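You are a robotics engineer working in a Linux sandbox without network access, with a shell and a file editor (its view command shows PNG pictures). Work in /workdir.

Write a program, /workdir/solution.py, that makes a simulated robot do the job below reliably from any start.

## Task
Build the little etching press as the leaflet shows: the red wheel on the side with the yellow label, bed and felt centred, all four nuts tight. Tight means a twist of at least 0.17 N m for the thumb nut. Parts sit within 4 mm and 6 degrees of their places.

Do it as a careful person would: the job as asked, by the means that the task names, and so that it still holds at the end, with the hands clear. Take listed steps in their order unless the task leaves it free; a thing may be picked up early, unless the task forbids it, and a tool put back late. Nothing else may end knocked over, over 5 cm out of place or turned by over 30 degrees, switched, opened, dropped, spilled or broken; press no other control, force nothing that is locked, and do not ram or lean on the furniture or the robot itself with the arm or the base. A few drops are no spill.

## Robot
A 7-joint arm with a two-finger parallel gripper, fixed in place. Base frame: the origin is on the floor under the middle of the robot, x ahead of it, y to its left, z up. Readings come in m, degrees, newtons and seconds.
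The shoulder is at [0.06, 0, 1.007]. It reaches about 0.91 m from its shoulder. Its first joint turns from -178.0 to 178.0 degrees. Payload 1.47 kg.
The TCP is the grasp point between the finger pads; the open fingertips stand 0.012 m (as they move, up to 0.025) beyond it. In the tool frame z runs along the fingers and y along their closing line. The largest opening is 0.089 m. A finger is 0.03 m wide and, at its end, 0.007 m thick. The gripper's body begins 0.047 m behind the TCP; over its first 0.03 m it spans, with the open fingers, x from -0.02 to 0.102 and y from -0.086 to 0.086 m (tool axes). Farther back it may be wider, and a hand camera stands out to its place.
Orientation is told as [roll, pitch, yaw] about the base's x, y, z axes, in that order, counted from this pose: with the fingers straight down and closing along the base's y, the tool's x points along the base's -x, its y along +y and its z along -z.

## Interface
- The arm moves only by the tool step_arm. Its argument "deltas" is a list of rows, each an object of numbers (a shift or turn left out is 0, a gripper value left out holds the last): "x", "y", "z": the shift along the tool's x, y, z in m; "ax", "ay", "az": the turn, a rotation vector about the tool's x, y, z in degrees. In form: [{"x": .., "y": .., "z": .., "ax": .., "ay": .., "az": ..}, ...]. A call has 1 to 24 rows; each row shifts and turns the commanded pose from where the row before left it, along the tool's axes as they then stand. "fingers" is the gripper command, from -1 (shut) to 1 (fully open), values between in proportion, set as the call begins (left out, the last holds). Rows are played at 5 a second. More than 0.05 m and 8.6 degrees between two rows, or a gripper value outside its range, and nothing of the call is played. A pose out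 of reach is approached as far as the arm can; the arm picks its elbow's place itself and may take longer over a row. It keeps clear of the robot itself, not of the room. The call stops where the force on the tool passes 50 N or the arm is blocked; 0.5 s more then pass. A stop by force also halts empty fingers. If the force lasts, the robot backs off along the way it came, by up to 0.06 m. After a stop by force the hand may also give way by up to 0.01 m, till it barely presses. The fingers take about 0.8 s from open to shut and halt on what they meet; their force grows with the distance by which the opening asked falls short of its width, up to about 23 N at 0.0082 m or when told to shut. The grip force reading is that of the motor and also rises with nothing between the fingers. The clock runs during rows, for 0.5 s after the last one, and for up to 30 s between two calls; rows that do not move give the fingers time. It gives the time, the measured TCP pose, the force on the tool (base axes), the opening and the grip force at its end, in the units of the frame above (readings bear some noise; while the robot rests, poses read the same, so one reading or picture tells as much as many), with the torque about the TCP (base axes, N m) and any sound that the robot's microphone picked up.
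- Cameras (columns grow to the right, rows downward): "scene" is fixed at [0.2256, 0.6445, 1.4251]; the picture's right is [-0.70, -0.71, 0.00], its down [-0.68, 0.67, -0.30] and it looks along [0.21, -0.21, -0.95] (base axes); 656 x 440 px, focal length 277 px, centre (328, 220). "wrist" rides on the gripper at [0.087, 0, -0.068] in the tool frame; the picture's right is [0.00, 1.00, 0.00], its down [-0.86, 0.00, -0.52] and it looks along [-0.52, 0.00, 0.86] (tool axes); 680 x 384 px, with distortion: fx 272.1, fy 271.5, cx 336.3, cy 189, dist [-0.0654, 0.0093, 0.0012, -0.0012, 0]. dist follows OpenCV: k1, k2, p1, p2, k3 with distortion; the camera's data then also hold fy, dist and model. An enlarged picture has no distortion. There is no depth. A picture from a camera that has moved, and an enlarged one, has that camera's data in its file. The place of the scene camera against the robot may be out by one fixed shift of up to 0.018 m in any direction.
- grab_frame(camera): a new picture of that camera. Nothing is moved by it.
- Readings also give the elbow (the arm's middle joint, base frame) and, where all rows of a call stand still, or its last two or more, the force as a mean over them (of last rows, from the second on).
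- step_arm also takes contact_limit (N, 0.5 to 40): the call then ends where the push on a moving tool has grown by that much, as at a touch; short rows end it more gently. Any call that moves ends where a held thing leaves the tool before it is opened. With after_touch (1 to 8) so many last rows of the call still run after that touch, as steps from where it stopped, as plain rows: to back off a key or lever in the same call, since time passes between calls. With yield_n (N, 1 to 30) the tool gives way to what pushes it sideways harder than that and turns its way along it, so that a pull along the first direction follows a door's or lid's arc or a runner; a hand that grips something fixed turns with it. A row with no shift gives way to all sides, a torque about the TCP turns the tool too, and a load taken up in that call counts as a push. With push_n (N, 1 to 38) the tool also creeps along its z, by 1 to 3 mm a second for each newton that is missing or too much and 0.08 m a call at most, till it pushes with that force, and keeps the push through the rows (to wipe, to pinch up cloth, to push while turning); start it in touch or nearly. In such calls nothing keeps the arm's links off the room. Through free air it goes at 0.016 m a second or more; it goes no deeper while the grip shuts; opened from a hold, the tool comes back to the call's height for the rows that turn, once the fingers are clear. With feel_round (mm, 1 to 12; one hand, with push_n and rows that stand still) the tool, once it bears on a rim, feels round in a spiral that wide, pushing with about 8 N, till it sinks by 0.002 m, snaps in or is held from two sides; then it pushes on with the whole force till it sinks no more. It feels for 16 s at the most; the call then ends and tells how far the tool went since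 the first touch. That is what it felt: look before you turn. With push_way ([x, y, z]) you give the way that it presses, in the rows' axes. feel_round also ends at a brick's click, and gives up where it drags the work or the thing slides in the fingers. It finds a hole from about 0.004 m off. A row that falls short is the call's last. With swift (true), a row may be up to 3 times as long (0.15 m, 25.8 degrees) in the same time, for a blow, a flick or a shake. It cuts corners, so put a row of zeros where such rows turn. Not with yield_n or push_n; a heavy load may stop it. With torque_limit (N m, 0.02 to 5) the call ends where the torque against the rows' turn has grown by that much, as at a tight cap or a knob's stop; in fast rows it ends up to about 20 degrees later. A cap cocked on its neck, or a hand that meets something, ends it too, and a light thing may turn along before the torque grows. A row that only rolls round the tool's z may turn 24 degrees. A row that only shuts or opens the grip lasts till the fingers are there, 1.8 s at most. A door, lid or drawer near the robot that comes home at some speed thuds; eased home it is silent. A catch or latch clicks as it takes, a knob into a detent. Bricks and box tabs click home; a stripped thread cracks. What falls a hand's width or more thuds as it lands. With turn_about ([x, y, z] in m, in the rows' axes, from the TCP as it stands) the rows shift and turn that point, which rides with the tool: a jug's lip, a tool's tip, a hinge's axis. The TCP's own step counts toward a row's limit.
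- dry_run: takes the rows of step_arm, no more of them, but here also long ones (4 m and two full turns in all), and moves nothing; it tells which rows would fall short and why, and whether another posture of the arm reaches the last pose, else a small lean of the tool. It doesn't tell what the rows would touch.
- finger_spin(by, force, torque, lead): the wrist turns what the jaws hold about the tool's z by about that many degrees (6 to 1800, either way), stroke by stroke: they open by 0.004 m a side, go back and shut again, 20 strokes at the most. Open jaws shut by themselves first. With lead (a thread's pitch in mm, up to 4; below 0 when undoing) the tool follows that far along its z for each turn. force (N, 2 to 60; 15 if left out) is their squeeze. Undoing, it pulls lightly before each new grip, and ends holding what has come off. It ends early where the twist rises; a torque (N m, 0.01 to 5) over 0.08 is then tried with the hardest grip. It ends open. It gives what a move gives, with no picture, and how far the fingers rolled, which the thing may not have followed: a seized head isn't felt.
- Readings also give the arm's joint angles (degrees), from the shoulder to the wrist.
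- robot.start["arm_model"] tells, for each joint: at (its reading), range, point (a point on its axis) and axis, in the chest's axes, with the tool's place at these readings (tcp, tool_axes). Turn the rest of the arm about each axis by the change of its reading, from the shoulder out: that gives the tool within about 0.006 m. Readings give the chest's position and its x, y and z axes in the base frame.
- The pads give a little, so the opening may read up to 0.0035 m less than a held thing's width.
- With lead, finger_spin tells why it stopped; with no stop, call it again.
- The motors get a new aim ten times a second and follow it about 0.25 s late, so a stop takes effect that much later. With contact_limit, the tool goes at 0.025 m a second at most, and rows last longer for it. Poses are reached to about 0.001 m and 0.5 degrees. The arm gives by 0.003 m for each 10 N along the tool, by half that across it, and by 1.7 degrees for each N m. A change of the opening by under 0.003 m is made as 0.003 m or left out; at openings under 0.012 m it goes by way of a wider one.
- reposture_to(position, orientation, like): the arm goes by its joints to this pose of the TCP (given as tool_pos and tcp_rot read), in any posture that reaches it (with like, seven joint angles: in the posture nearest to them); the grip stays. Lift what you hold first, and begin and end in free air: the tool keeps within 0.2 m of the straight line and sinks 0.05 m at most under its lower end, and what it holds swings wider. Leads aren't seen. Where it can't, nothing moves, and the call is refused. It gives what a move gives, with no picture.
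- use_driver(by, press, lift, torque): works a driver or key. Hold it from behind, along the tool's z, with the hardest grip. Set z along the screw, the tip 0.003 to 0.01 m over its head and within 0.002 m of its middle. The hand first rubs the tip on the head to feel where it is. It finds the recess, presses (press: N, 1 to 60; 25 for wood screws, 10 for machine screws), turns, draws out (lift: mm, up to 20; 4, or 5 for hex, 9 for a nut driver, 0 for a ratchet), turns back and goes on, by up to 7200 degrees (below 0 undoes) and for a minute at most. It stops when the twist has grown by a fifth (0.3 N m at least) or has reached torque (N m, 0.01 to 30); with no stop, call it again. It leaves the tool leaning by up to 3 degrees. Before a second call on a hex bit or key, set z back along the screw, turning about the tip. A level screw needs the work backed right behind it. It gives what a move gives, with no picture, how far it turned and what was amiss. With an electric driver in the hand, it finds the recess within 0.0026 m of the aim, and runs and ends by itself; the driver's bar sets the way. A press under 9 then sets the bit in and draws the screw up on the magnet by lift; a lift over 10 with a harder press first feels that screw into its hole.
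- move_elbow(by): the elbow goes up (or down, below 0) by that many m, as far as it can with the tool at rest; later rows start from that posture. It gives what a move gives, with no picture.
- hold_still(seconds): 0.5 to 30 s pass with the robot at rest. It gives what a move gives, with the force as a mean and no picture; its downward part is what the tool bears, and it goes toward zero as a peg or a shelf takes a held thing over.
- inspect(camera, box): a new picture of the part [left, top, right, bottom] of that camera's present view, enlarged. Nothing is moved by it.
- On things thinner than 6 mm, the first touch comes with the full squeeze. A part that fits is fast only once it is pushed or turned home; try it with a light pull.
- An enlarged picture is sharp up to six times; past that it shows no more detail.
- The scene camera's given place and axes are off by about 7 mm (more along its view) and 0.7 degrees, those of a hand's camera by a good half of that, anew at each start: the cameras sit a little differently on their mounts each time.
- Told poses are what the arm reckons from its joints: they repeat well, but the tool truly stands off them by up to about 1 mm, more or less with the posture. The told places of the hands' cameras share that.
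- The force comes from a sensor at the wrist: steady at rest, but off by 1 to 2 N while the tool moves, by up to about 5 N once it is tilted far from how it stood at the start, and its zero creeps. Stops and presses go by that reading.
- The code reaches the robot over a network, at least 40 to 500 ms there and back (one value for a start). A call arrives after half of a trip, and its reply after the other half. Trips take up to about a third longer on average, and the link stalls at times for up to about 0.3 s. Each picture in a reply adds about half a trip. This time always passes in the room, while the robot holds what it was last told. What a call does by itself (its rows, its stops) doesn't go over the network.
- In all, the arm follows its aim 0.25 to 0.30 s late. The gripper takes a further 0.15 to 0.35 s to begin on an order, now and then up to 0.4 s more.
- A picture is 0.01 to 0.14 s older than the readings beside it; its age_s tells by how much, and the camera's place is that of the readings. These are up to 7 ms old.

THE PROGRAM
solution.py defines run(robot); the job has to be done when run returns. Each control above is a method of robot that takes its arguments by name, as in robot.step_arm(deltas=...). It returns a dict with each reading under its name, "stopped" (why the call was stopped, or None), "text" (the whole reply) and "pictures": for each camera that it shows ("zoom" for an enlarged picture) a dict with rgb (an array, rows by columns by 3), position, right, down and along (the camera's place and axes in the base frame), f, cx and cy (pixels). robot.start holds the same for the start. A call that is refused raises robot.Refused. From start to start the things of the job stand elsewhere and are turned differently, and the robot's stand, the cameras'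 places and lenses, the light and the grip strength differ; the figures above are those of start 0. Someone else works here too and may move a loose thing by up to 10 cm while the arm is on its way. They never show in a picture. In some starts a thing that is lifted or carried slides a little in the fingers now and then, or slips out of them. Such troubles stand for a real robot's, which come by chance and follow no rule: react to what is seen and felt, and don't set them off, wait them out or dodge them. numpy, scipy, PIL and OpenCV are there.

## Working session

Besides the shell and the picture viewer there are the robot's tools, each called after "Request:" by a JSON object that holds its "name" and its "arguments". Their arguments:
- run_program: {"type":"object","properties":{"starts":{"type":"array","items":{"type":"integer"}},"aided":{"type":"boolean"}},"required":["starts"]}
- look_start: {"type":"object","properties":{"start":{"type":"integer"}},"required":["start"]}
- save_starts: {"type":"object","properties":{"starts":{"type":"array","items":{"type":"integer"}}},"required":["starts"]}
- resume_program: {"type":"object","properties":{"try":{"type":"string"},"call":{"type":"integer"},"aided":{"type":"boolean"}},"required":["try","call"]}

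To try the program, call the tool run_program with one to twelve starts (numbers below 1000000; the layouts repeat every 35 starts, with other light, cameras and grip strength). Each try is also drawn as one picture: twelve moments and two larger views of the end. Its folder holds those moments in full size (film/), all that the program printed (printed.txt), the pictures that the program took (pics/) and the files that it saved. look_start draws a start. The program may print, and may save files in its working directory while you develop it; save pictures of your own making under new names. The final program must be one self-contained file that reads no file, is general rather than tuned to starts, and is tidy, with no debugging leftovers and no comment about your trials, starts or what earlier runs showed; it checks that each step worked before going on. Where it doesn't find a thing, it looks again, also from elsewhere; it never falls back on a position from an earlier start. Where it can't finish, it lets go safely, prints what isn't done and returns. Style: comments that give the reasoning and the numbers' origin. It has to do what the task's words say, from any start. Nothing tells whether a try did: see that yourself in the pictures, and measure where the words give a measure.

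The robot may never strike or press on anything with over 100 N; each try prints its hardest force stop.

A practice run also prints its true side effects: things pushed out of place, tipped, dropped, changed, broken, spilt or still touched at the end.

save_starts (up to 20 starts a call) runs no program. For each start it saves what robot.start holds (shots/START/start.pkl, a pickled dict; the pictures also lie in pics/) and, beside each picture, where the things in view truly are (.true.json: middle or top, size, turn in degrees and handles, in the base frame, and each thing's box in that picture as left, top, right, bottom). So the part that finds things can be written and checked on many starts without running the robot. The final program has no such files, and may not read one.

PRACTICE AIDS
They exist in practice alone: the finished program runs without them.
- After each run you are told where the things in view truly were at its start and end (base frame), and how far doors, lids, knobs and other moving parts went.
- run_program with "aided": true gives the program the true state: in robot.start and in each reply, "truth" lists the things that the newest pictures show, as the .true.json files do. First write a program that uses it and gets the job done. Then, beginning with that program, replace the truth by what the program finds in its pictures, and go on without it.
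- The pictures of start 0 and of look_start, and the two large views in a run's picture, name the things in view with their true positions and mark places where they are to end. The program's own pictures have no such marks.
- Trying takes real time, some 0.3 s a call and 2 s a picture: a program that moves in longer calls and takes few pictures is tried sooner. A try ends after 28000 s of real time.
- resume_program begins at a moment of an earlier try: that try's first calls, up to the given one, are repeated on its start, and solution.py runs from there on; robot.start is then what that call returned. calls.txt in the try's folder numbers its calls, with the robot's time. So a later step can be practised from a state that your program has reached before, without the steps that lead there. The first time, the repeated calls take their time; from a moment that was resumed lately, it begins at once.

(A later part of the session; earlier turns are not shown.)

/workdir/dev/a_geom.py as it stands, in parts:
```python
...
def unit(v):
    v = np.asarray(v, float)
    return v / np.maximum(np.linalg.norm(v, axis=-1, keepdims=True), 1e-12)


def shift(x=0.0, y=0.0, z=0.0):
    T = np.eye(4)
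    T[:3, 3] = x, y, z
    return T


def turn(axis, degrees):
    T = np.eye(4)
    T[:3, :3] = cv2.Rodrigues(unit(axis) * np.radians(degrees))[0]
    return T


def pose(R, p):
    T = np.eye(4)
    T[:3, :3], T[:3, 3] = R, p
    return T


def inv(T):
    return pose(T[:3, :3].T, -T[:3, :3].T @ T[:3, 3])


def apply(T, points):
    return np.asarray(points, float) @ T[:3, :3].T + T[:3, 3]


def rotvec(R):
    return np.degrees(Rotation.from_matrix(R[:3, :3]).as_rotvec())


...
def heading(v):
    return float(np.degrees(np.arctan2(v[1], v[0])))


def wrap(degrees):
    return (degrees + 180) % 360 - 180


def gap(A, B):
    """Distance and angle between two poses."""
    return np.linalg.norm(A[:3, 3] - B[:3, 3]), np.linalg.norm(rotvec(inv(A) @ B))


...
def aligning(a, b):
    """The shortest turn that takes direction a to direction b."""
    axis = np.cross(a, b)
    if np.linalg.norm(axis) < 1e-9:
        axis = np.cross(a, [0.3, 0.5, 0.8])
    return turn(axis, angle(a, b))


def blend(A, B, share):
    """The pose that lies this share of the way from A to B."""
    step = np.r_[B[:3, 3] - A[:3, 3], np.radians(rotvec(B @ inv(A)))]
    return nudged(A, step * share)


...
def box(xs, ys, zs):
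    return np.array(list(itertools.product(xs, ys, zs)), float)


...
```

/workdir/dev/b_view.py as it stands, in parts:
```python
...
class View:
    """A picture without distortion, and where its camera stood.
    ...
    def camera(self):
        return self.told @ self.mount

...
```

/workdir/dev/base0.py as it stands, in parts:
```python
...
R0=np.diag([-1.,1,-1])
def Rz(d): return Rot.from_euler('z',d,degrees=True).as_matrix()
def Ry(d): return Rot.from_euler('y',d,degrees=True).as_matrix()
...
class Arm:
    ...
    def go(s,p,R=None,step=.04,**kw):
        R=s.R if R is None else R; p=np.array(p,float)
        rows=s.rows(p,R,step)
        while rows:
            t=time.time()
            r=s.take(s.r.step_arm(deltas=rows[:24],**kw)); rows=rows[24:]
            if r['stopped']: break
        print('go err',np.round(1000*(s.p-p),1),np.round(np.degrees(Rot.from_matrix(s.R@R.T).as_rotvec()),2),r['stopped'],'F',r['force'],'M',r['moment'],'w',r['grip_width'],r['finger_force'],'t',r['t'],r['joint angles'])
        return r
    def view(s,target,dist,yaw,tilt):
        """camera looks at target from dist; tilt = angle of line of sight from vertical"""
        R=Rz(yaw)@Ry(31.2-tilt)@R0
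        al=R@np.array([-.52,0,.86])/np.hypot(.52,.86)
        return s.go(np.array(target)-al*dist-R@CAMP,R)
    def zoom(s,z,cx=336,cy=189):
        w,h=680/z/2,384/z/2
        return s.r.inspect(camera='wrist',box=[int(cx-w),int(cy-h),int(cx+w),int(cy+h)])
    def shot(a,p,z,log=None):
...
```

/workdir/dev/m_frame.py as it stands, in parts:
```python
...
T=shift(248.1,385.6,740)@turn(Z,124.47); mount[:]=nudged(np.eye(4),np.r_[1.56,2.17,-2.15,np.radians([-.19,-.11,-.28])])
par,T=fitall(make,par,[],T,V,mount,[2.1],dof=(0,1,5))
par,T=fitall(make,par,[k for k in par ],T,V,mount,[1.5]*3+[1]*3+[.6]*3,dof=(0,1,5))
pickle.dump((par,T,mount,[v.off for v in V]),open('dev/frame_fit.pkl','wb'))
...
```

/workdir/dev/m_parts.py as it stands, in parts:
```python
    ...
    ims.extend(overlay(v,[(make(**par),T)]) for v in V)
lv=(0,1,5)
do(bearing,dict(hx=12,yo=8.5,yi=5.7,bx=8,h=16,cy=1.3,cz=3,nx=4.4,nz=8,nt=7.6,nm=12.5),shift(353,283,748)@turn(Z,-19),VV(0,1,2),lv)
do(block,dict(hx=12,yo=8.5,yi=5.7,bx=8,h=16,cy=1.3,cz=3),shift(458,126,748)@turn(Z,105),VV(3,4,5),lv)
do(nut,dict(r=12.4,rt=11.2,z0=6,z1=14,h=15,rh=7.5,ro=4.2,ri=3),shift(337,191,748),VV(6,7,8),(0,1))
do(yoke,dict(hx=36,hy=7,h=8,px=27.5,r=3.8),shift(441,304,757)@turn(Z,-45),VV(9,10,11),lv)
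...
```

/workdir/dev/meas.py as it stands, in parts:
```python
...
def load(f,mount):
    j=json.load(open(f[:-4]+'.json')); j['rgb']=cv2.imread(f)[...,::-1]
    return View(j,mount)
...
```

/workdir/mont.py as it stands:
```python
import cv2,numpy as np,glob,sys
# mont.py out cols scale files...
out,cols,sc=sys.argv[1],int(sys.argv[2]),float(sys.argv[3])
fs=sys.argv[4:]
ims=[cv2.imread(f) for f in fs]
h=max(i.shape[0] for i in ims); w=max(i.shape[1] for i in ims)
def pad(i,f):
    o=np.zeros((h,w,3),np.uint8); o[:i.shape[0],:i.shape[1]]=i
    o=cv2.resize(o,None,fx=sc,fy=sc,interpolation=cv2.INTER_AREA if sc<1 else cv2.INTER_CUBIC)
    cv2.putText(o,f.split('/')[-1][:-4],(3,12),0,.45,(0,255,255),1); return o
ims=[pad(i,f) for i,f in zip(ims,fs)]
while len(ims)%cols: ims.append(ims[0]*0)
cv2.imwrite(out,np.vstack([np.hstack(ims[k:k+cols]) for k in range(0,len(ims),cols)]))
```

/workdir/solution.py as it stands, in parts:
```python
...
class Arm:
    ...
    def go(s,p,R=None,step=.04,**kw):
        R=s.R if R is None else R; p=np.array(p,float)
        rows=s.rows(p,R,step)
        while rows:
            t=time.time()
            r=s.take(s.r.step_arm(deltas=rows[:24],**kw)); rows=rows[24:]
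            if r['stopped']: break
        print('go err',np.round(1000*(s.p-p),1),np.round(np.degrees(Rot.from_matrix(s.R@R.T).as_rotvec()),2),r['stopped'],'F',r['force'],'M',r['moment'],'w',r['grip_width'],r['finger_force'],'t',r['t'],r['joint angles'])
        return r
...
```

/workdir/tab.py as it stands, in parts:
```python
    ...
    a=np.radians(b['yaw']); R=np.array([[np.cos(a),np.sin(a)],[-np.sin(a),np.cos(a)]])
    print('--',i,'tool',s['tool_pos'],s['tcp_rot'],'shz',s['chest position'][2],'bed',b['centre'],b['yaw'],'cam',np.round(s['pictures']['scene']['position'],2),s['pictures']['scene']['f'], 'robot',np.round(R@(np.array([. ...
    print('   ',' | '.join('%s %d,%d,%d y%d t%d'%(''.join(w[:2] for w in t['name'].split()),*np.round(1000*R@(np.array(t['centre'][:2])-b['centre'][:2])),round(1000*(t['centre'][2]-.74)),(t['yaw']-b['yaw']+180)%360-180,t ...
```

View /workdir/m.png

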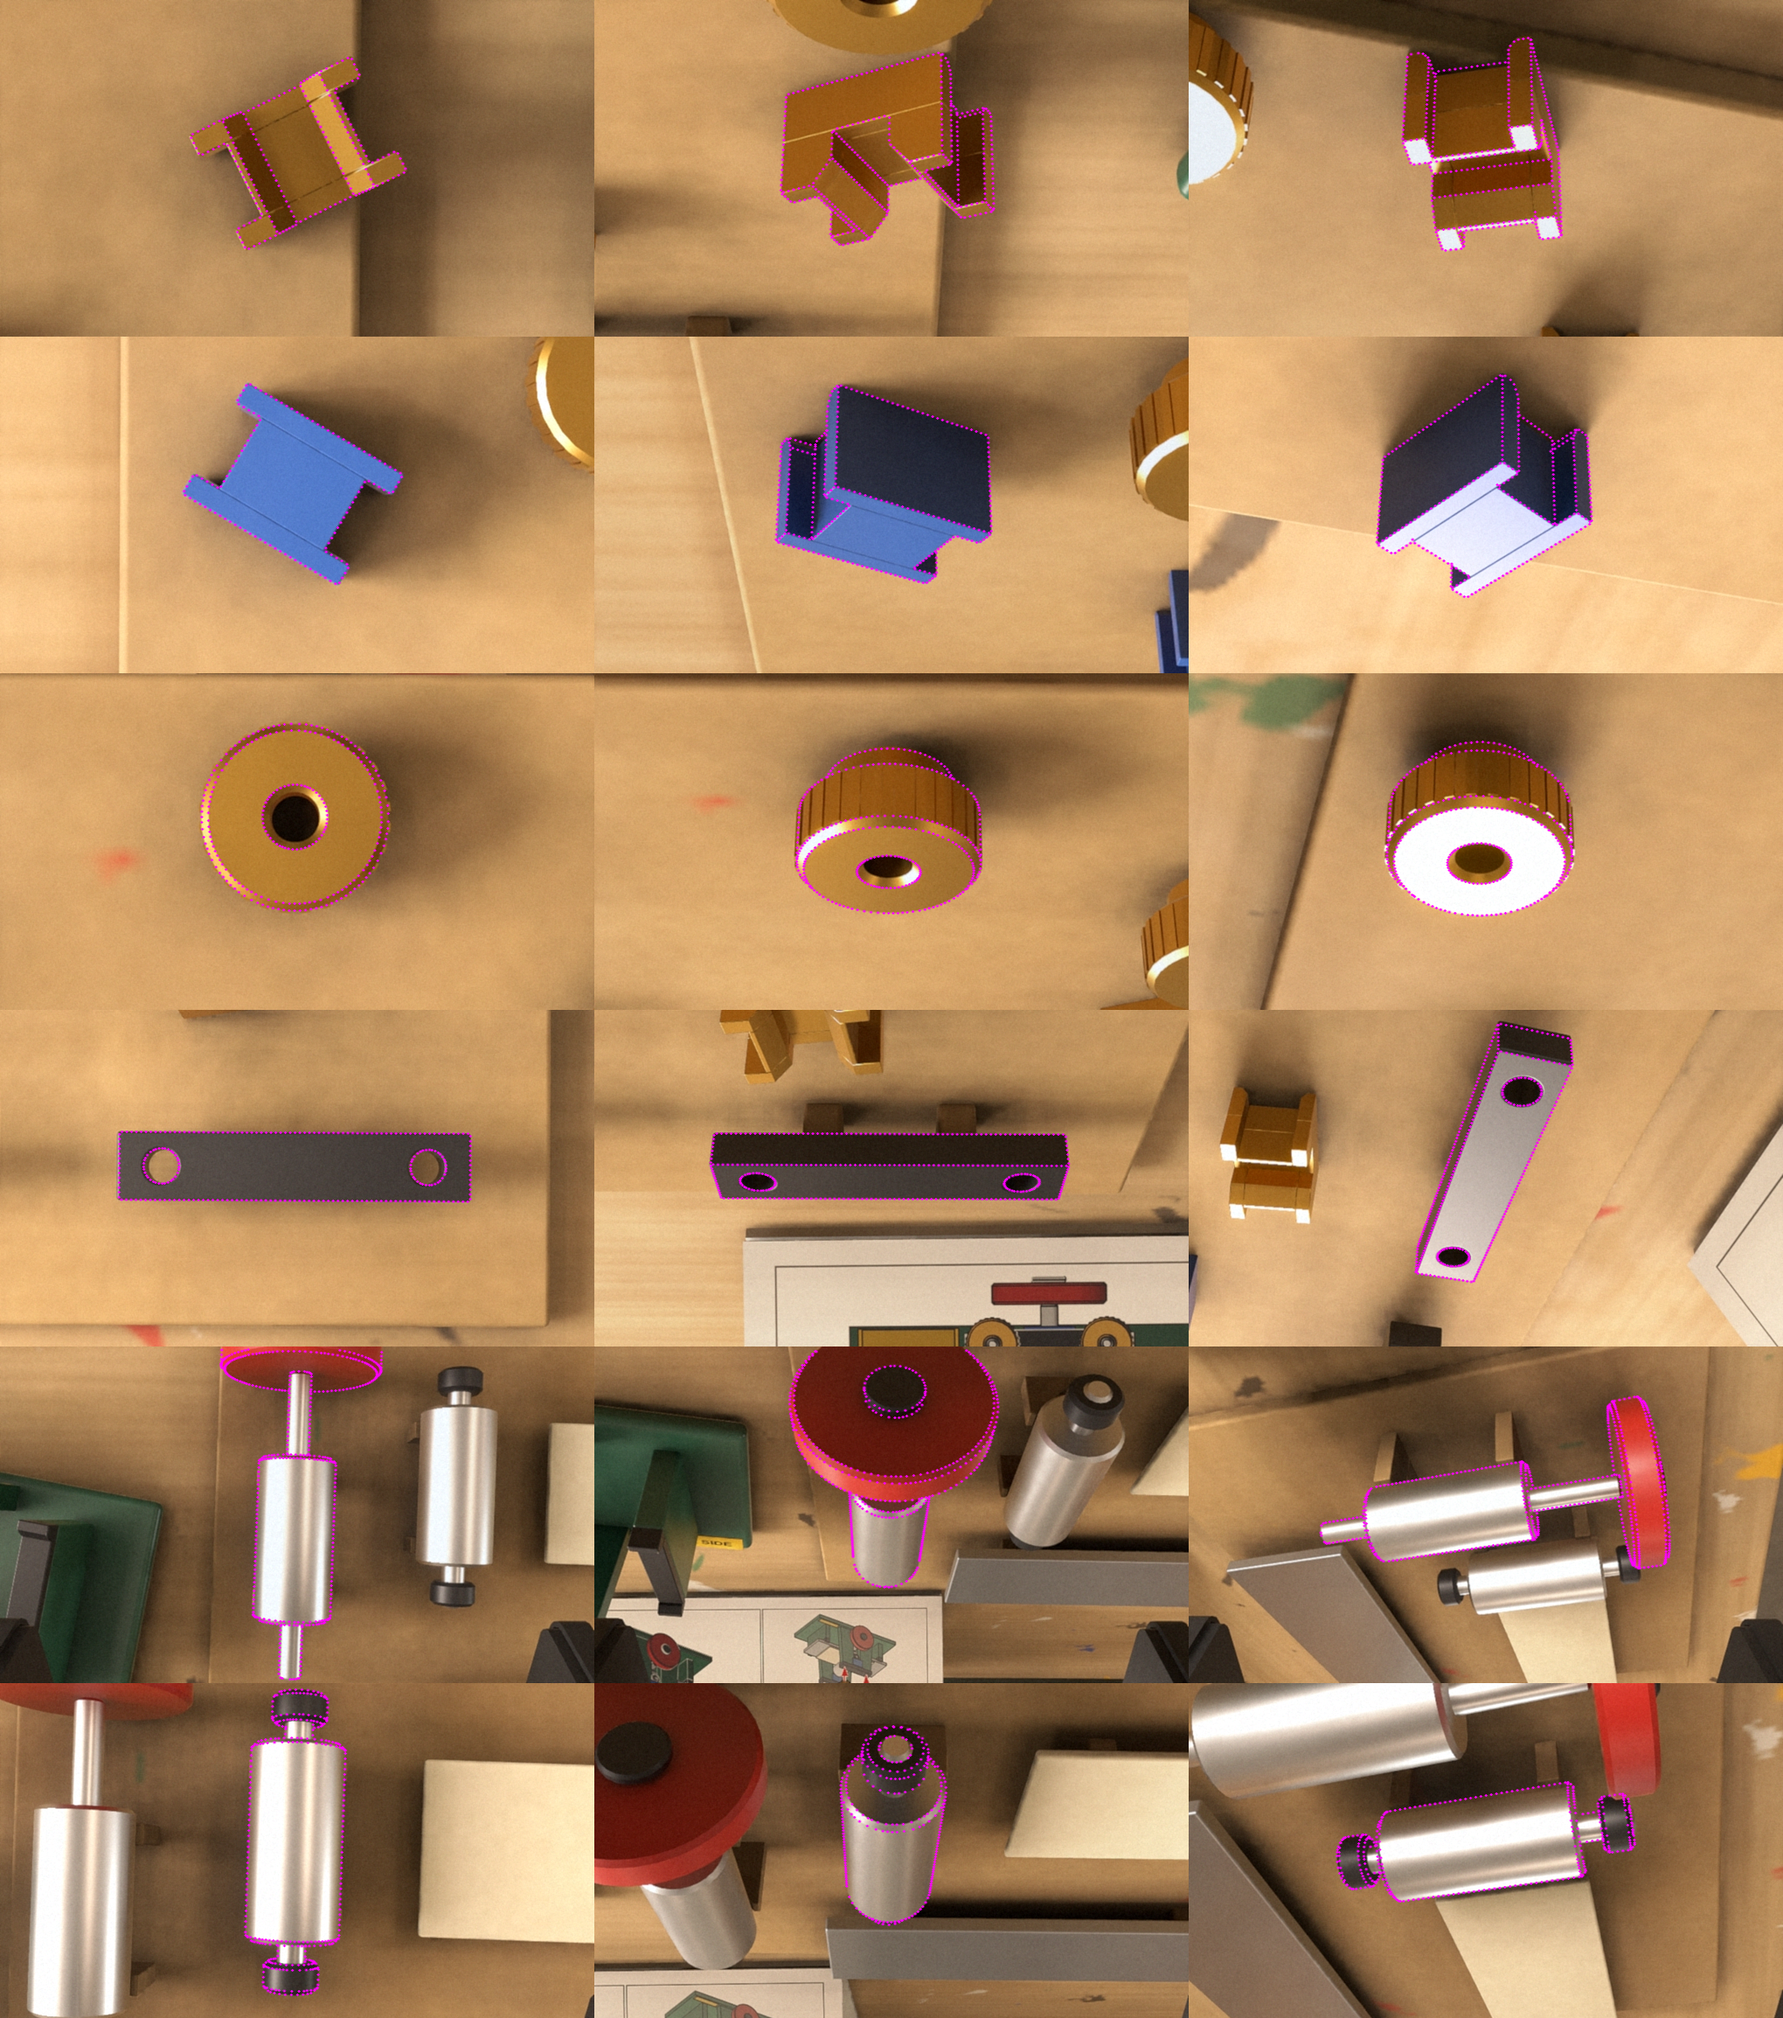

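```bash
cd /workdir; sed -i "s/        print('go err'/        if r['stopped'] or np.linalg.norm(s.p-p)>.004: print('go err'/" dev/base0.py; cat dev/base0.py > solution.py; cat >> solution.py <<'EOF'
def run(robot):
    a=Arm(robot); L=[]
    T={}
    for t in robot.start['truth']: T.setdefault(t['name'],[]).append(np.array(t['centre']))
    f=T['press frame'][0]
    a.go([.3,.35,1.03],Rz(0)@R0)
    for yaw,tilt,d,z in ((30,10,.45,4),(30,35,.2,1.6),(30,50,.36,3.5),(-55,40,.2,1.6),(-55,20,.42,4),(-145,0,.5,4.5),(-145,15,.21,1.6),(-145,35,.3,3),(-235,40,.36,3.5),(-235,30,.2,1.6)):
        a.view(f+[0,0,.02],d,yaw,tilt); a.shot(f+[0,0,.01],z,L)
    a.go([.3,.35,1.03],Rz(-145)@R0)
    # boards
    b=np.array([.079,.557,.756]); g=np.array([.429,.217,.748])
    for p in (b,g):
        for yaw,tilt in ((-145,0),(-60,45),(30,50)):
            a.view(p,.36,yaw,tilt); a.shot(p,1.7,L)
        a.go(a.p+[0,0,.08])
    a.view(f+[.1,.1,.05],.42,30,35); a.shot(f+[.1,.1,.05],1,L)
    a.go([.2,.5,1.05],Rz(-50)@R0)
    a.view(f+[.12,.12,.05],.42,-45,50); a.shot(f+[.1,.1,.05],1,L)
    # look at the scene camera
    a.go([.3,.3,1.1],Rz(0)@R0)
    a.go([.3,.3,1.15],Rz(110)@Ry(-50)@Rz(-110)@R0); robot.grab_frame(camera='wrist')
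    a.go([.3,.3,1.15],Rz(110)@Ry(-85)@Rz(-110)@R0); robot.grab_frame(camera='wrist')
    a.go([.3,.3,1.2],Rz(170)@Ry(-75)@Rz(-170)@R0); robot.grab_frame(camera='wrist')
    pickle.dump(L,open('calib.pkl','wb'))
EOF
```

```text
(no output)
```

Request:
{"name": "run_program", "arguments": {"starts": [11], "aided": true}}

```text
start 11: the program ran to its end; ended at 88 s after 66 calls; force stops 0; side effects: none; picture: runs/006_start11/film.png
truly, at the start (base frame, m): press frame middle [0.248, 0.385, 0.795], turned 124.0 degrees; drive roller middle [0.121, 0.476, 0.778], turned -47.0 degrees; press bed middle [0.11, 0.627, 0.76], turned -47.0 degrees; felt pad middle [0.013, 0.577, 0.758], turned -47.0 degrees; top roller middle [0.076, 0.51, 0.77], turned -47.0 degrees; brass bearing middle [0.353, 0.283, 0.756], turned -19.0 degrees; pressure block middle [0.45, 0.201, 0.756], turned -45.0 degrees; yoke bar middle [0.441, 0.304, 0.761], turned -45.0 degrees; brass bearing middle [0.421, 0.264, 0.756], turned -37.0 degrees; pressure block middle [0.458, 0.126, 0.756], turned 105.0 degrees; yoke bar middle [0.516, 0.229, 0.761], turned -45.0 degrees; thumb nut middle [0.322, 0.251, 0.755], turned 18.0 degrees; thumb nut middle [0.337, 0.191, 0.755], turned -180.0 degrees; thumb nut middle [0.417, 0.148, 0.755], turned 30.0 degrees; thumb nut middle [0.64, 0.199, 0.747], turned 65.0 degrees; roller board middle [0.079, 0.557, 0.756], turned -47.0 degrees
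truly, at the end (base frame, m): press frame middle [0.248, 0.385, 0.795], turned 124.0 degrees; drive roller middle [0.121, 0.476, 0.778], turned -47.0 degrees; press bed middle [0.11, 0.627, 0.76], turned -47.0 degrees; felt pad middle [0.013, 0.577, 0.758], turned -47.0 degrees; top roller middle [0.076, 0.51, 0.77], turned -47.0 degrees; brass bearing middle [0.353, 0.283, 0.756], turned -19.0 degrees; pressure block middle [0.45, 0.201, 0.756], turned -45.0 degrees; yoke bar middle [0.441, 0.304, 0.761], turned -45.0 degrees; brass bearing middle [0.421, 0.264, 0.756], turned -37.0 degrees; pressure block middle [0.458, 0.126, 0.756], turned 105.0 degrees; yoke bar middle [0.516, 0.229, 0.761], turned -45.0 degrees; thumb nut middle [0.322, 0.251, 0.755], turned 18.0 degrees; thumb nut middle [0.337, 0.191, 0.755], turned -180.0 degrees; thumb nut middle [0.417, 0.148, 0.755], turned 30.0 degrees; thumb nut middle [0.64, 0.199, 0.747], turned 65.0 degrees
go err [  9.5 -30.2   8.7] [  8.84  -2.08 -15.04] None F [0.3, 0.3, -0.6] M [-0.06, 0.04, -0.02] w 0.0887 0.1 t 44.7 [88.1, 62.4, 43.3, 23.5, -43.6, 106.0, -1.3]
go err [ -5.6 -60.3 -12. ] [ 5.17  4.87 -1.77] None F [0.5, 0.6, -0.5] M [-0.09, 0.07, -0.02] w 0.0887 0.2 t 77.6 [-90.9, -55.3, 131.9, 21.1, 29.2, 114.8, -64.8]
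```

```bash
cd /workdir; F=(runs/006_start11/pics/*zoom.png); W=(runs/006_start11/pics/*wrist.png); python3 mont.py m.png 3 1 ${F[@]:10} ${W[@]:1}
```

```text
(no output)
```

View /workdir/m.png

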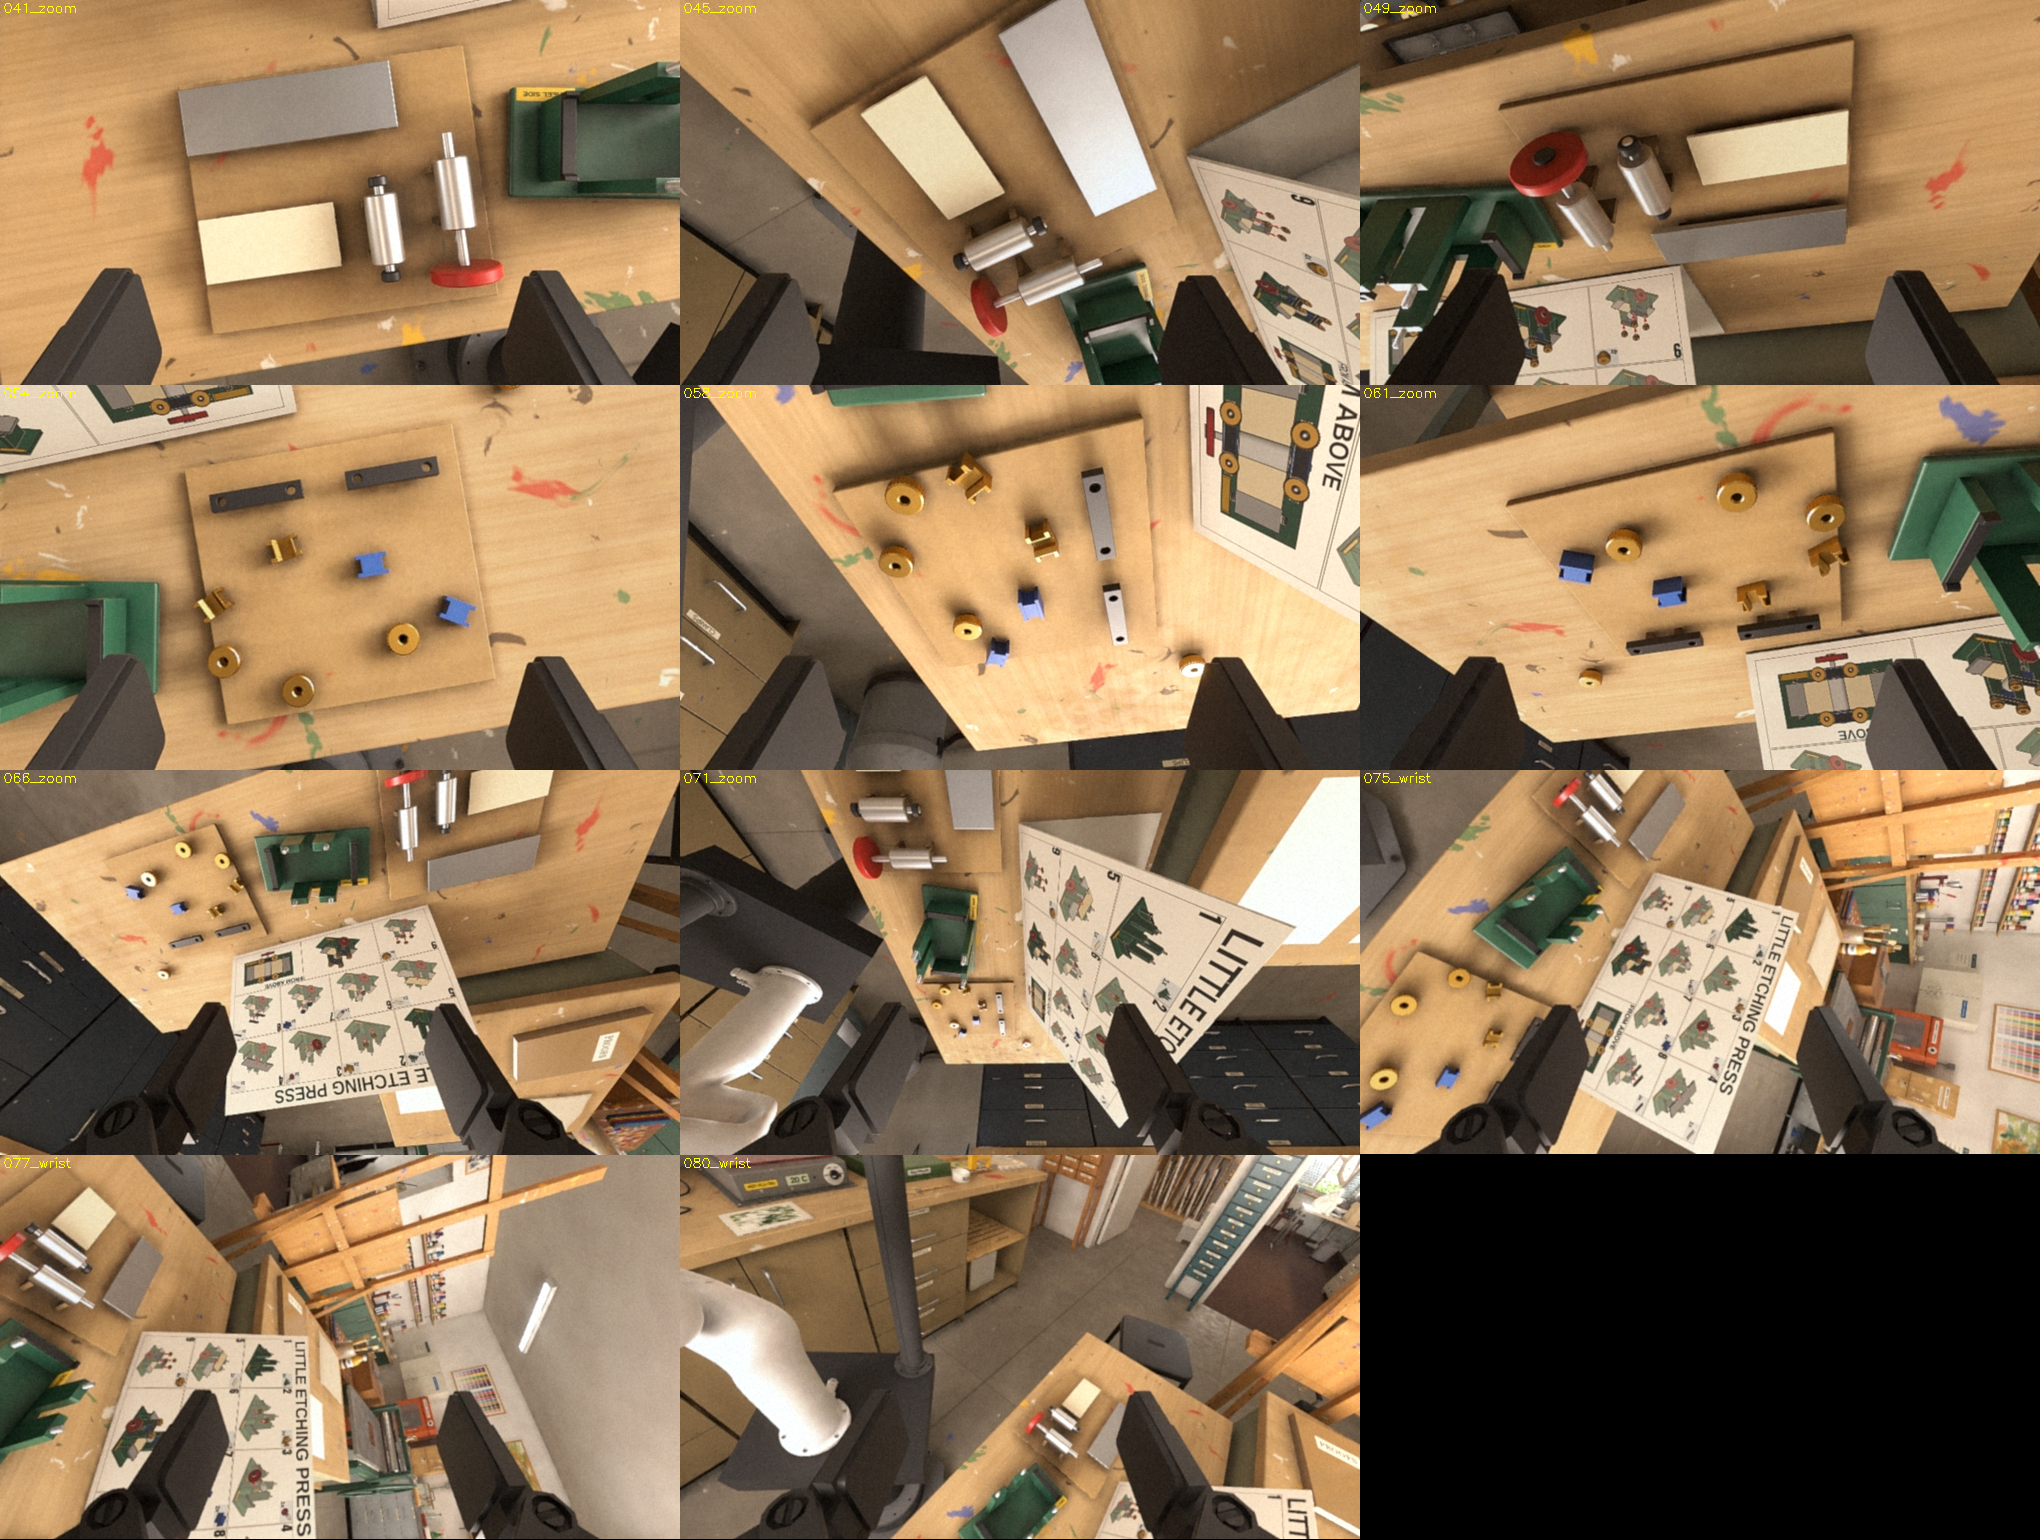

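```bash
cd /workdir; python3 - <<'EOF'
import re
s=open('/workdir/dev/m_frame.py').read()
s=s.replace("[12:]\n","[12::3]+sorted(glob.glob('runs/006_start11/pics/*zoom.png'))[:10]\n")
s=re.sub(r"par=dict\(.*","par=dict(bx=95,by=46,bz=8,px=36.2,sx=8.6,yi=32.5,yo=42.5,pz=92.6,cx=2,cz=4,sz=20,stx=27.5,sty=37.5,stz=109,str_=3,tr=2,tz=107,ri=62.2,ro=72.2,ry=33,rz=45.4,ly=28.3,lz=50,bl=40.5,lx0=43.5,lx1=93.2,ly0=34.5,ly1=45.5,lyt=30)",s)
s=s.replace("dof=(0,1,5))\npickle","dof=(0,1,5),perview=.5)\npickle").replace("[1.5]*3+[1]*3+[.6]*3","[1.5]*5+[1]*4+[.6]*4")
s=s.replace("V[::2]","V")
open('/workdir/dev/m_frame.py','w').write(s)
EOF
python3 dev/m_frame.py | tail -21 | tr '\n' ' '; echo; sed -i 's/lv=(0,1,5)/lv=(0,1,2,5)/; s/VV(6,7,8),(0,1))/VV(6,7,8),(0,1,2))/' dev/m_parts.py; python3 dev/m_parts.py | grep -A1 rms | awk 'NR%4==3||NR%4==0'
python3 - <<'EOF'
import pickle,numpy as np
from scipy.spatial.transform import Rotation as Rot
L=pickle.load(open('/workdir/runs/006_start11/calib.pkl','rb'))
for r in L[:8]:
    R=Rot.from_euler('xyz',r['tcp_rot'],degrees=True).as_matrix()@np.diag([-1,1,-1]); z=r['pictures']['zoom']
    print(np.round(1000*R.T@(z['position']-r['tool_pos']),2),np.round(R.T@z['right'],4),np.round(R.T@z['along'],4),z['f'],z['cx'],z['cy'],z['age_s'])
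print(L[0].keys())
EOF
```

```text
rms 0.255 T [248.2  385.62 740.  ] [  0.     0.   124.55] mount [1.41 1.02 4.  ] [-0.19 -0.08 -0.35] {'bx': 94.54, 'by': 45.39, 'bz': 6.45, 'px': 35.87, 'sx': 8.53, 'yi': 32.21, 'yo': 42.1, 'pz': 89.92, 'cx': 1.84, 'cz': 3.24, 'sz': 18.25, 'stx': 27.24, 'sty': 37.2, 'stz': 106.35, 'str_': 3.13, 'tr': 2.07, 'tz': 104.49, 'ri': 61.62, 'ro': 71.15, 'ry': 32.88, 'rz': 43.28, 'ly': 27.85, 'lz': 47.69, 'bl': 40.5, 'lx0': 42.88, 'lx1': 91.74, 'ly0': 33.93, 'ly1': 45.26, 'lyt': 29.89} [[ 1.18  0.95 -0.61]  [-0.22 -0.2   0.14]  [-0.58  0.11  0.08]  [-0.33  0.67 -0.6 ]  [ 0.2   0.39 -0.34]  [-0.9  -0.59 -0.24]  [ 0.04 -0.02 -0.42]  [ 0.44 -0.5  -0.48]  [ 0.05 -0.93  0.27]  [ 0.98  0.61 -0.13]  [ 0.13  0.13 -0.02]  [-1.09 -0.63  0.18]  [-0.08 -0.05 -0.35]  [ 0.65  0.12  0.11]  [-0.45 -0.13 -0.15]  [-0.45 -0.54 -0.52]  [ 0.04  0.42 -0.2 ]  [ 0.5  -0.18 -0.12]  [-0.12  0.36 -0.44]] 
rms 0.073 T [352.57 283.36 746.07] [ -0.    -0.   -18.54] mount [1.41 1.02 4.  ] [-0.19 -0.08 -0.35]
{'hx': 11.9, 'yo': 8.49, 'yi': 5.47, 'bx': 7.97, 'h': 15.78, 'cy': 1.11, 'cz': 1.41, 'nx': 4.31, 'nz': 7.85, 'nt': 7.17, 'nm': 12.23}
rms 0.064 T [458.13 125.22 746.06] [  0.     0.   104.74] mount [1.41 1.02 4.  ] [-0.19 -0.08 -0.35]
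{'hx': 11.92, 'yo': 8.49, 'yi': 5.48, 'bx': 8.05, 'h': 15.83, 'cy': 0.98, 'cz': 2.26}
rms 0.069 T [336.31 190.48 745.92] [-0.  0. -0.] mount [1.41 1.02 4.  ] [-0.19 -0.08 -0.35]
{'r': 12.53, 'rt': 11.55, 'z0': 5.83, 'z1': 13.89, 'h': 14.95, 'rh': 8.19, 'ro': 4.34, 'ri': 3.0}
rms 0.09 T [440.92 303.7  755.31] [ -0.    -0.   -44.95] mount [1.41 1.02 4.  ] [-0.19 -0.08 -0.35]
{'hx': 35.69, 'hy': 6.89, 'h': 7.45, 'px': 27.15, 'r': 3.64}
rms 0.139 T [128.38 482.83 776.27] [ -4.35 -11.65 -46.59] mount [1.41 1.02 4.  ] [-0.19 -0.08 -0.35]
{'r': 13.04, 'b': 27.16, 'c': 1.25, 'rs': 3.66, 'e': 46.47, 'w0': 56.05, 'w1': 66.11, 'rw': 26.95, 'cw': 1.2, 'rc': 7.28, 'w2': 69.12}
rms 0.106 T [ 75.37 509.89 767.85] [ -6.55 -14.67 -46.34] mount [1.41 1.02 4.  ] [-0.19 -0.08 -0.35]
{'r': 13.05, 'b': 27.22, 'c': 1.29, 'rs': 3.62, 'e': 40.9, 'w0': 33.08, 'w1': 41.11, 'rw': 7.66, 'cw': 1.18}
rms 0.073 T [ 12.25 576.65 755.07] [  0.     0.   -46.66] mount [1.41 1.02 4.  ] [-0.19 -0.08 -0.35]
{'hx': 55.03, 'hy': 26.04, 'h': 2.23}Traceback (most recent call last):
  File "<stdin>", line 5, in <module>
KeyError: 'tcp_rot'
```

```bash
cd /workdir; cat > dev/e_arm.py <<'EOF'


# ---------------------------------------------------------------------------
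# The arm
# ---------------------------------------------------------------------------
DOWN = np.diag([-1.0, 1.0, -1.0, 1.0])  # the tool's axes at tcp_rot = 0


class Arm:
    """The robot's controls in poses and mm, and a model of what the arm reaches."""

    def __init__(self, robot):
        self.robot = robot
        start, model = robot.start, robot.start["arm_model"]
        chest = pose(np.array(start["chest axes"]).T, 1000 * np.array(start["chest position"]))
        self.rest = np.radians(model["at"])
        self.limits = np.array(model["range"])
        self.pivots = apply(chest, 1000 * np.array(model["point"]))
        self.axes = unit(model["axis"]) @ chest[:3, :3].T
        self.rest_tool = chest @ pose(np.array(model["tool_axes"]).T, 1000 * np.array(model["tcp"]))
        self.shoulder = self.pivots[1]
        self.read(start)
        wrist = start["pictures"]["wrist"]
        self.lens = wrist["f"], np.array([wrist["cx"], wrist["cy"]]), np.array(wrist["rgb"].shape[1::-1])
        self.camera = inv(self.tool) @ View(wrist).told
        self.mount = np.eye(4)

    def read(self, reply):
        R = Rotation.from_euler("xyz", reply["tcp_rot"], degrees=True).as_matrix()
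        self.tool = pose(R @ DOWN[:3, :3], 1000 * np.array(reply["tool_pos"]))
        self.opening = 1000 * reply["grip_width"]
        self.force = np.array(reply["force"])
        self.joints = np.array(reply["joint angles"])
        self.reply = reply
        return reply

    def forward(self, joints):
        """The tool's pose, and its Jacobian, at these joint angles (rad)."""
        R, p, axes, pivots = np.eye(3), np.zeros(3), [], []
        for axis, pivot, change in zip(self.axes, self.pivots, joints - self.rest):
            axes.append(R @ axis)
            pivots.append(R @ pivot + p)
            R = R @ cv2.Rodrigues(axis * change)[0]
            p = pivots[-1] - R @ pivot
        T = pose(R, p) @ self.rest_tool
        return T, np.c_[np.cross(axes, T[:3, 3] - pivots), axes].T

    def solve(self, T):
        """Joint angles (degrees) for this pose with the elbow up, or None if out of reach."""
        azimuth = heading(T[:3, 3] - self.shoulder)
        joints = np.radians([azimuth, 10, 0, 100, 0, 75, 0])
        level = aligning(T[:3, 2], -Z) @ T
        joints[6] = np.radians(wrap(azimuth - heading(level[:3, 0])))
        # A radian counts like 300 mm, about the length of the hand.
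        weight, free = np.repeat([1 / 300, 1], 3), [0, 1, 3, 4, 5, 6]
        for _ in range(14):
            now, J = self.forward(joints)
            miss = weight * np.r_[T[:3, 3] - now[:3, 3], cv2.Rodrigues(T[:3, :3] @ now[:3, :3].T)[0][:, 0]]
            if np.abs(miss).max() < 1e-3:
                joints = np.degrees(joints)
                joints[6] = wrap(joints[6])
                return joints
            J = weight[:, None] * J[:, free]
            step = np.linalg.solve(J.T @ J + 1e-3 * np.eye(6), J.T @ miss)
            joints[free] += step / max(1, np.abs(step).max() / 0.6)
        return None

    def strain(self, T):
        """0 for an easy pose, 1 at the edge of what is used, inf beyond."""
        joints = self.solve(T)
        if joints is None:
            return np.inf
        # The arm is straight at an elbow angle of 24 degrees; near that, and near
        # the end of the last joint's range, it swings its elbow about or falls short.
        shares = [(70 - joints[3]) / 32, (joints[3] - 140) / 22, (abs(joints[6]) - 120) / 42,
                  (abs(joints[4]) - 40) / 40, (45 - joints[5]) / 25, (joints[5] - 125) / 30]
        return max(0, *shares) if max(shares) <= 1 else np.inf

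    def play(self, poses, settle=1, **options):
        """Move through the poses in straight lines. False if the move was stopped.

        Rows stay a little under the robot's limits of 50 mm and 8.6 degrees.
        """
        stride, rows, last = options.pop("stride", 40), [], self.tool
        for goal in poses:
            distance, degrees = gap(last, goal)
            count, begin = int(max(distance / stride, degrees / 8.4)) + 1, last
            for k in range(count):
                here = blend(begin, goal, (k + 1) / count)
                step = inv(last) @ here
                rows.append(dict(zip(("x", "y", "z", "ax", "ay", "az"),
                                     map(float, (*step[:3, 3] / 1000, *rotvec(step))))))
                last = here
        rows += [{"x": 0.0}] * settle
        for k in range(0, len(rows), 24):
            if self.read(self.robot.step_arm(deltas=rows[k:k + 24], **options))["stopped"]:
                return False
        return True

    def pause(self, seconds=0.5):
        return self.read(self.robot.hold_still(seconds=seconds))

    def picture(self, pixel, zoom):
        """An enlarged wrist picture round that pixel of the whole view."""
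        size = self.lens[2]
        half = size / zoom / 2
        middle = np.clip(pixel, half, size - half)
        corners = [int(round(v)) for v in (*(middle - half), *(middle + half))]
        reply = self.robot.inspect(camera="wrist", box=corners)
        return View(reply["pictures"]["zoom"], self.mount, self.tool)

    def pixel(self, points):
        """Where points lie in the wrist camera's whole view, barrel distortion included."""
        local = apply(inv(self.tool @ self.camera @ self.mount), points)
        flat = local[..., :2] / np.maximum(local[..., 2:], 1e-3)
        bend = 1 - 0.06 * np.minimum((flat ** 2).sum(-1, keepdims=True), 2)
        return self.lens[1] + self.lens[0] * flat * bend

    def picture_of(self, points, room=1.25):
        """The most enlarged picture (6 times at most) that holds all the points."""
        pixels = self.pixel(points)
        low, high = pixels.min(0), pixels.max(0)
        zoom = np.min(self.lens[2] / (room * (high - low) + 1))
        return self.picture((low + high) / 2, np.clip(zoom, 1, 6))

    def viewpoint(self, target, distance, side, slant, lean=20):
        """The tool pose from which the camera sees target at that distance.

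        side is the direction, seen from the target, in which the camera lies and
        slant the angle of the line of sight from the vertical. lean is the angle
        between that line and the fingers, 31 for the middle of the picture; less
        keeps the target farther from the fingertips.
        """
        R = (turn(Z, side) @ turn(Y, 180 + slant - lean) @ turn(Z, 180))[:3, :3]
        eye = target + distance * (turn(Z, side) @ turn(Y, slant))[:3, 2]
        return pose(R, eye - R @ self.camera[:3, 3])
EOF
cat dev/a_geom.py dev/b_view.py dev/e_arm.py > solution.py; cat >> solution.py <<'EOF'
import pickle,time
def swing(arm,goal,**kw):
    q0,q1=arm.solve(arm.tool),arm.solve(goal)
    n=int(max(np.abs(q1-q0).max()/8,gap(arm.tool,goal)[0]/40))+1
    P=[pose(arm.forward(np.radians(q0+(q1-q0)*k/n))[0][:3,:3],arm.tool[:3,3]+(goal[:3,3]-arm.tool[:3,3])*k/n) for k in range(1,n)]+[goal]
    arm.play(P,stride=48,**kw); a=arm.tool; arm.pause()
    print(np.round(gap(a,goal),2),np.round(gap(arm.tool,goal),2),q1.round(),arm.joints.round(),arm.strain(goal))
def run(robot):
    arm=Arm(robot); D={'truth':robot.start['truth']}
    def keep(v): return dict(rgb=cv2.imencode('.png',v.rgb)[1],told=v.told,f=v.f,centre=v.centre,tool=v.tool,opening=arm.opening)
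    f=1000*np.array([t for t in robot.start['truth'] if t['name']=='press frame'][0]['centre']); f[2]=740
    az=heading(arm.tool[:3,3]-arm.shoulder)
    arm.play([shift(z=1100-arm.tool[2,3])@arm.tool])
    swing(arm,arm.viewpoint(apply(turn(Z,az),[500,0,740])+(60,0,0),480,az,0))
    D['over']=[keep(arm.picture(arm.lens[1],1))]
    az=heading(f-arm.shoulder)
    swing(arm,arm.viewpoint(f+apply(turn(Z,az),[50,0,0]),480,az,0))
    D['over'].append(keep(arm.picture(arm.lens[1],1)))
    D['tiles']=[]
    for d in (-240,0,240):
        p=f+apply(turn(Z,az),[-20,d,0]); s=heading(p-arm.shoulder)
        swing(arm,arm.viewpoint(p,380,az,0))
        W,H=arm.lens[2]
        D['tiles'].append([keep(arm.picture((W/2+u*W/6.3,v*H),3)) for u in(-1,1) for v in (1/6,.48)])
    D['cal']=[]
    for side,slant,d in ((az+100,35,330),(az,25,230),(az-100,35,330),(az-150,40,260)):
        g=arm.viewpoint(f+(0,0,50),d,side,slant,25)
        if arm.solve(g) is None: continue
        swing(arm,g)
        D['cal'].append(keep(arm.picture_of(f+box((-80,80),(-80,80),(0,90)),1)))
    D['fingers']=[keep(arm.picture((340,300),2))]
    arm.play([arm.tool],settle=4,fingers=-.4); arm.pause()
    D['fingers'].append(keep(arm.picture((340,290),3)))
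    pickle.dump(D,open('survey.pkl','wb'))
EOF
python3 - <<'EOF'
import pickle,numpy as np,time
exec(open('/workdir/solution.py').read())
class R: start=pickle.load(open('/workdir/shots/0/start.pkl','rb'))
a=Arm(R); print(a.solve(a.tool),a.joints,a.camera.round(3))
t=time.time()
for r in (300,400,500,600,700,720,750,800): print(r,[(np.round(a.strain(shift(60+r,0,765)@turn(Y,-tl)@turn(Z,180)@DOWN),2)) for tl in(0,10,20,30)])
print(time.time()-t)
print(a.viewpoint(np.array([500,0,740]),400,0,0).round(2))
EOF
```

```text
[ 8.54461398e+01 -8.51811524e+00  0.00000000e+00  1.10919997e+02
  2.58162020e-03  7.75944529e+01 -9.45758060e+01] [ 84.8  -8.5   0.6 110.9   0.   77.7 -94.6] [[-2.00e-03 -8.55e-01 -5.19e-01  8.63e+01]
 [ 1.00e+00 -2.00e-03 -0.00e+00 -8.00e-01]
 [-1.00e-03 -5.19e-01  8.55e-01 -6.72e+01]
 [ 0.00e+00  0.00e+00  0.00e+00  1.00e+00]]
300 [np.float64(inf), np.float64(inf), np.float64(inf), np.float64(inf)]
400 [np.float64(0.76), np.float64(inf), np.float64(inf), np.float64(inf)]
500 [np.float64(0.44), np.float64(inf), np.float64(inf), np.float64(inf)]
600 [np.float64(0.0), np.float64(0.68), np.float64(inf), np.float64(inf)]
700 [np.float64(0.47), np.float64(0.11), np.float64(0.86), np.float64(inf)]
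720 [np.float64(inf), np.float64(0.1), np.float64(0.73), np.float64(inf)]
750 [np.float64(inf), np.float64(0.66), np.float64(0.51), np.float64(inf)]
800 [np.float64(inf), np.float64(inf), np.float64(inf), np.float64(0.85)]
0.030434846878051758
[[ 9.40000e-01  0.00000e+00  3.40000e-01  4.41890e+02]
 [ 0.00000e+00 -1.00000e+00  0.00000e+00 -8.00000e-01]
 [ 3.40000e-01  0.00000e+00 -9.40000e-01  1.04734e+03]
 [ 0.00000e+00  0.00000e+00  0.00000e+00  1.00000e+00]]
```

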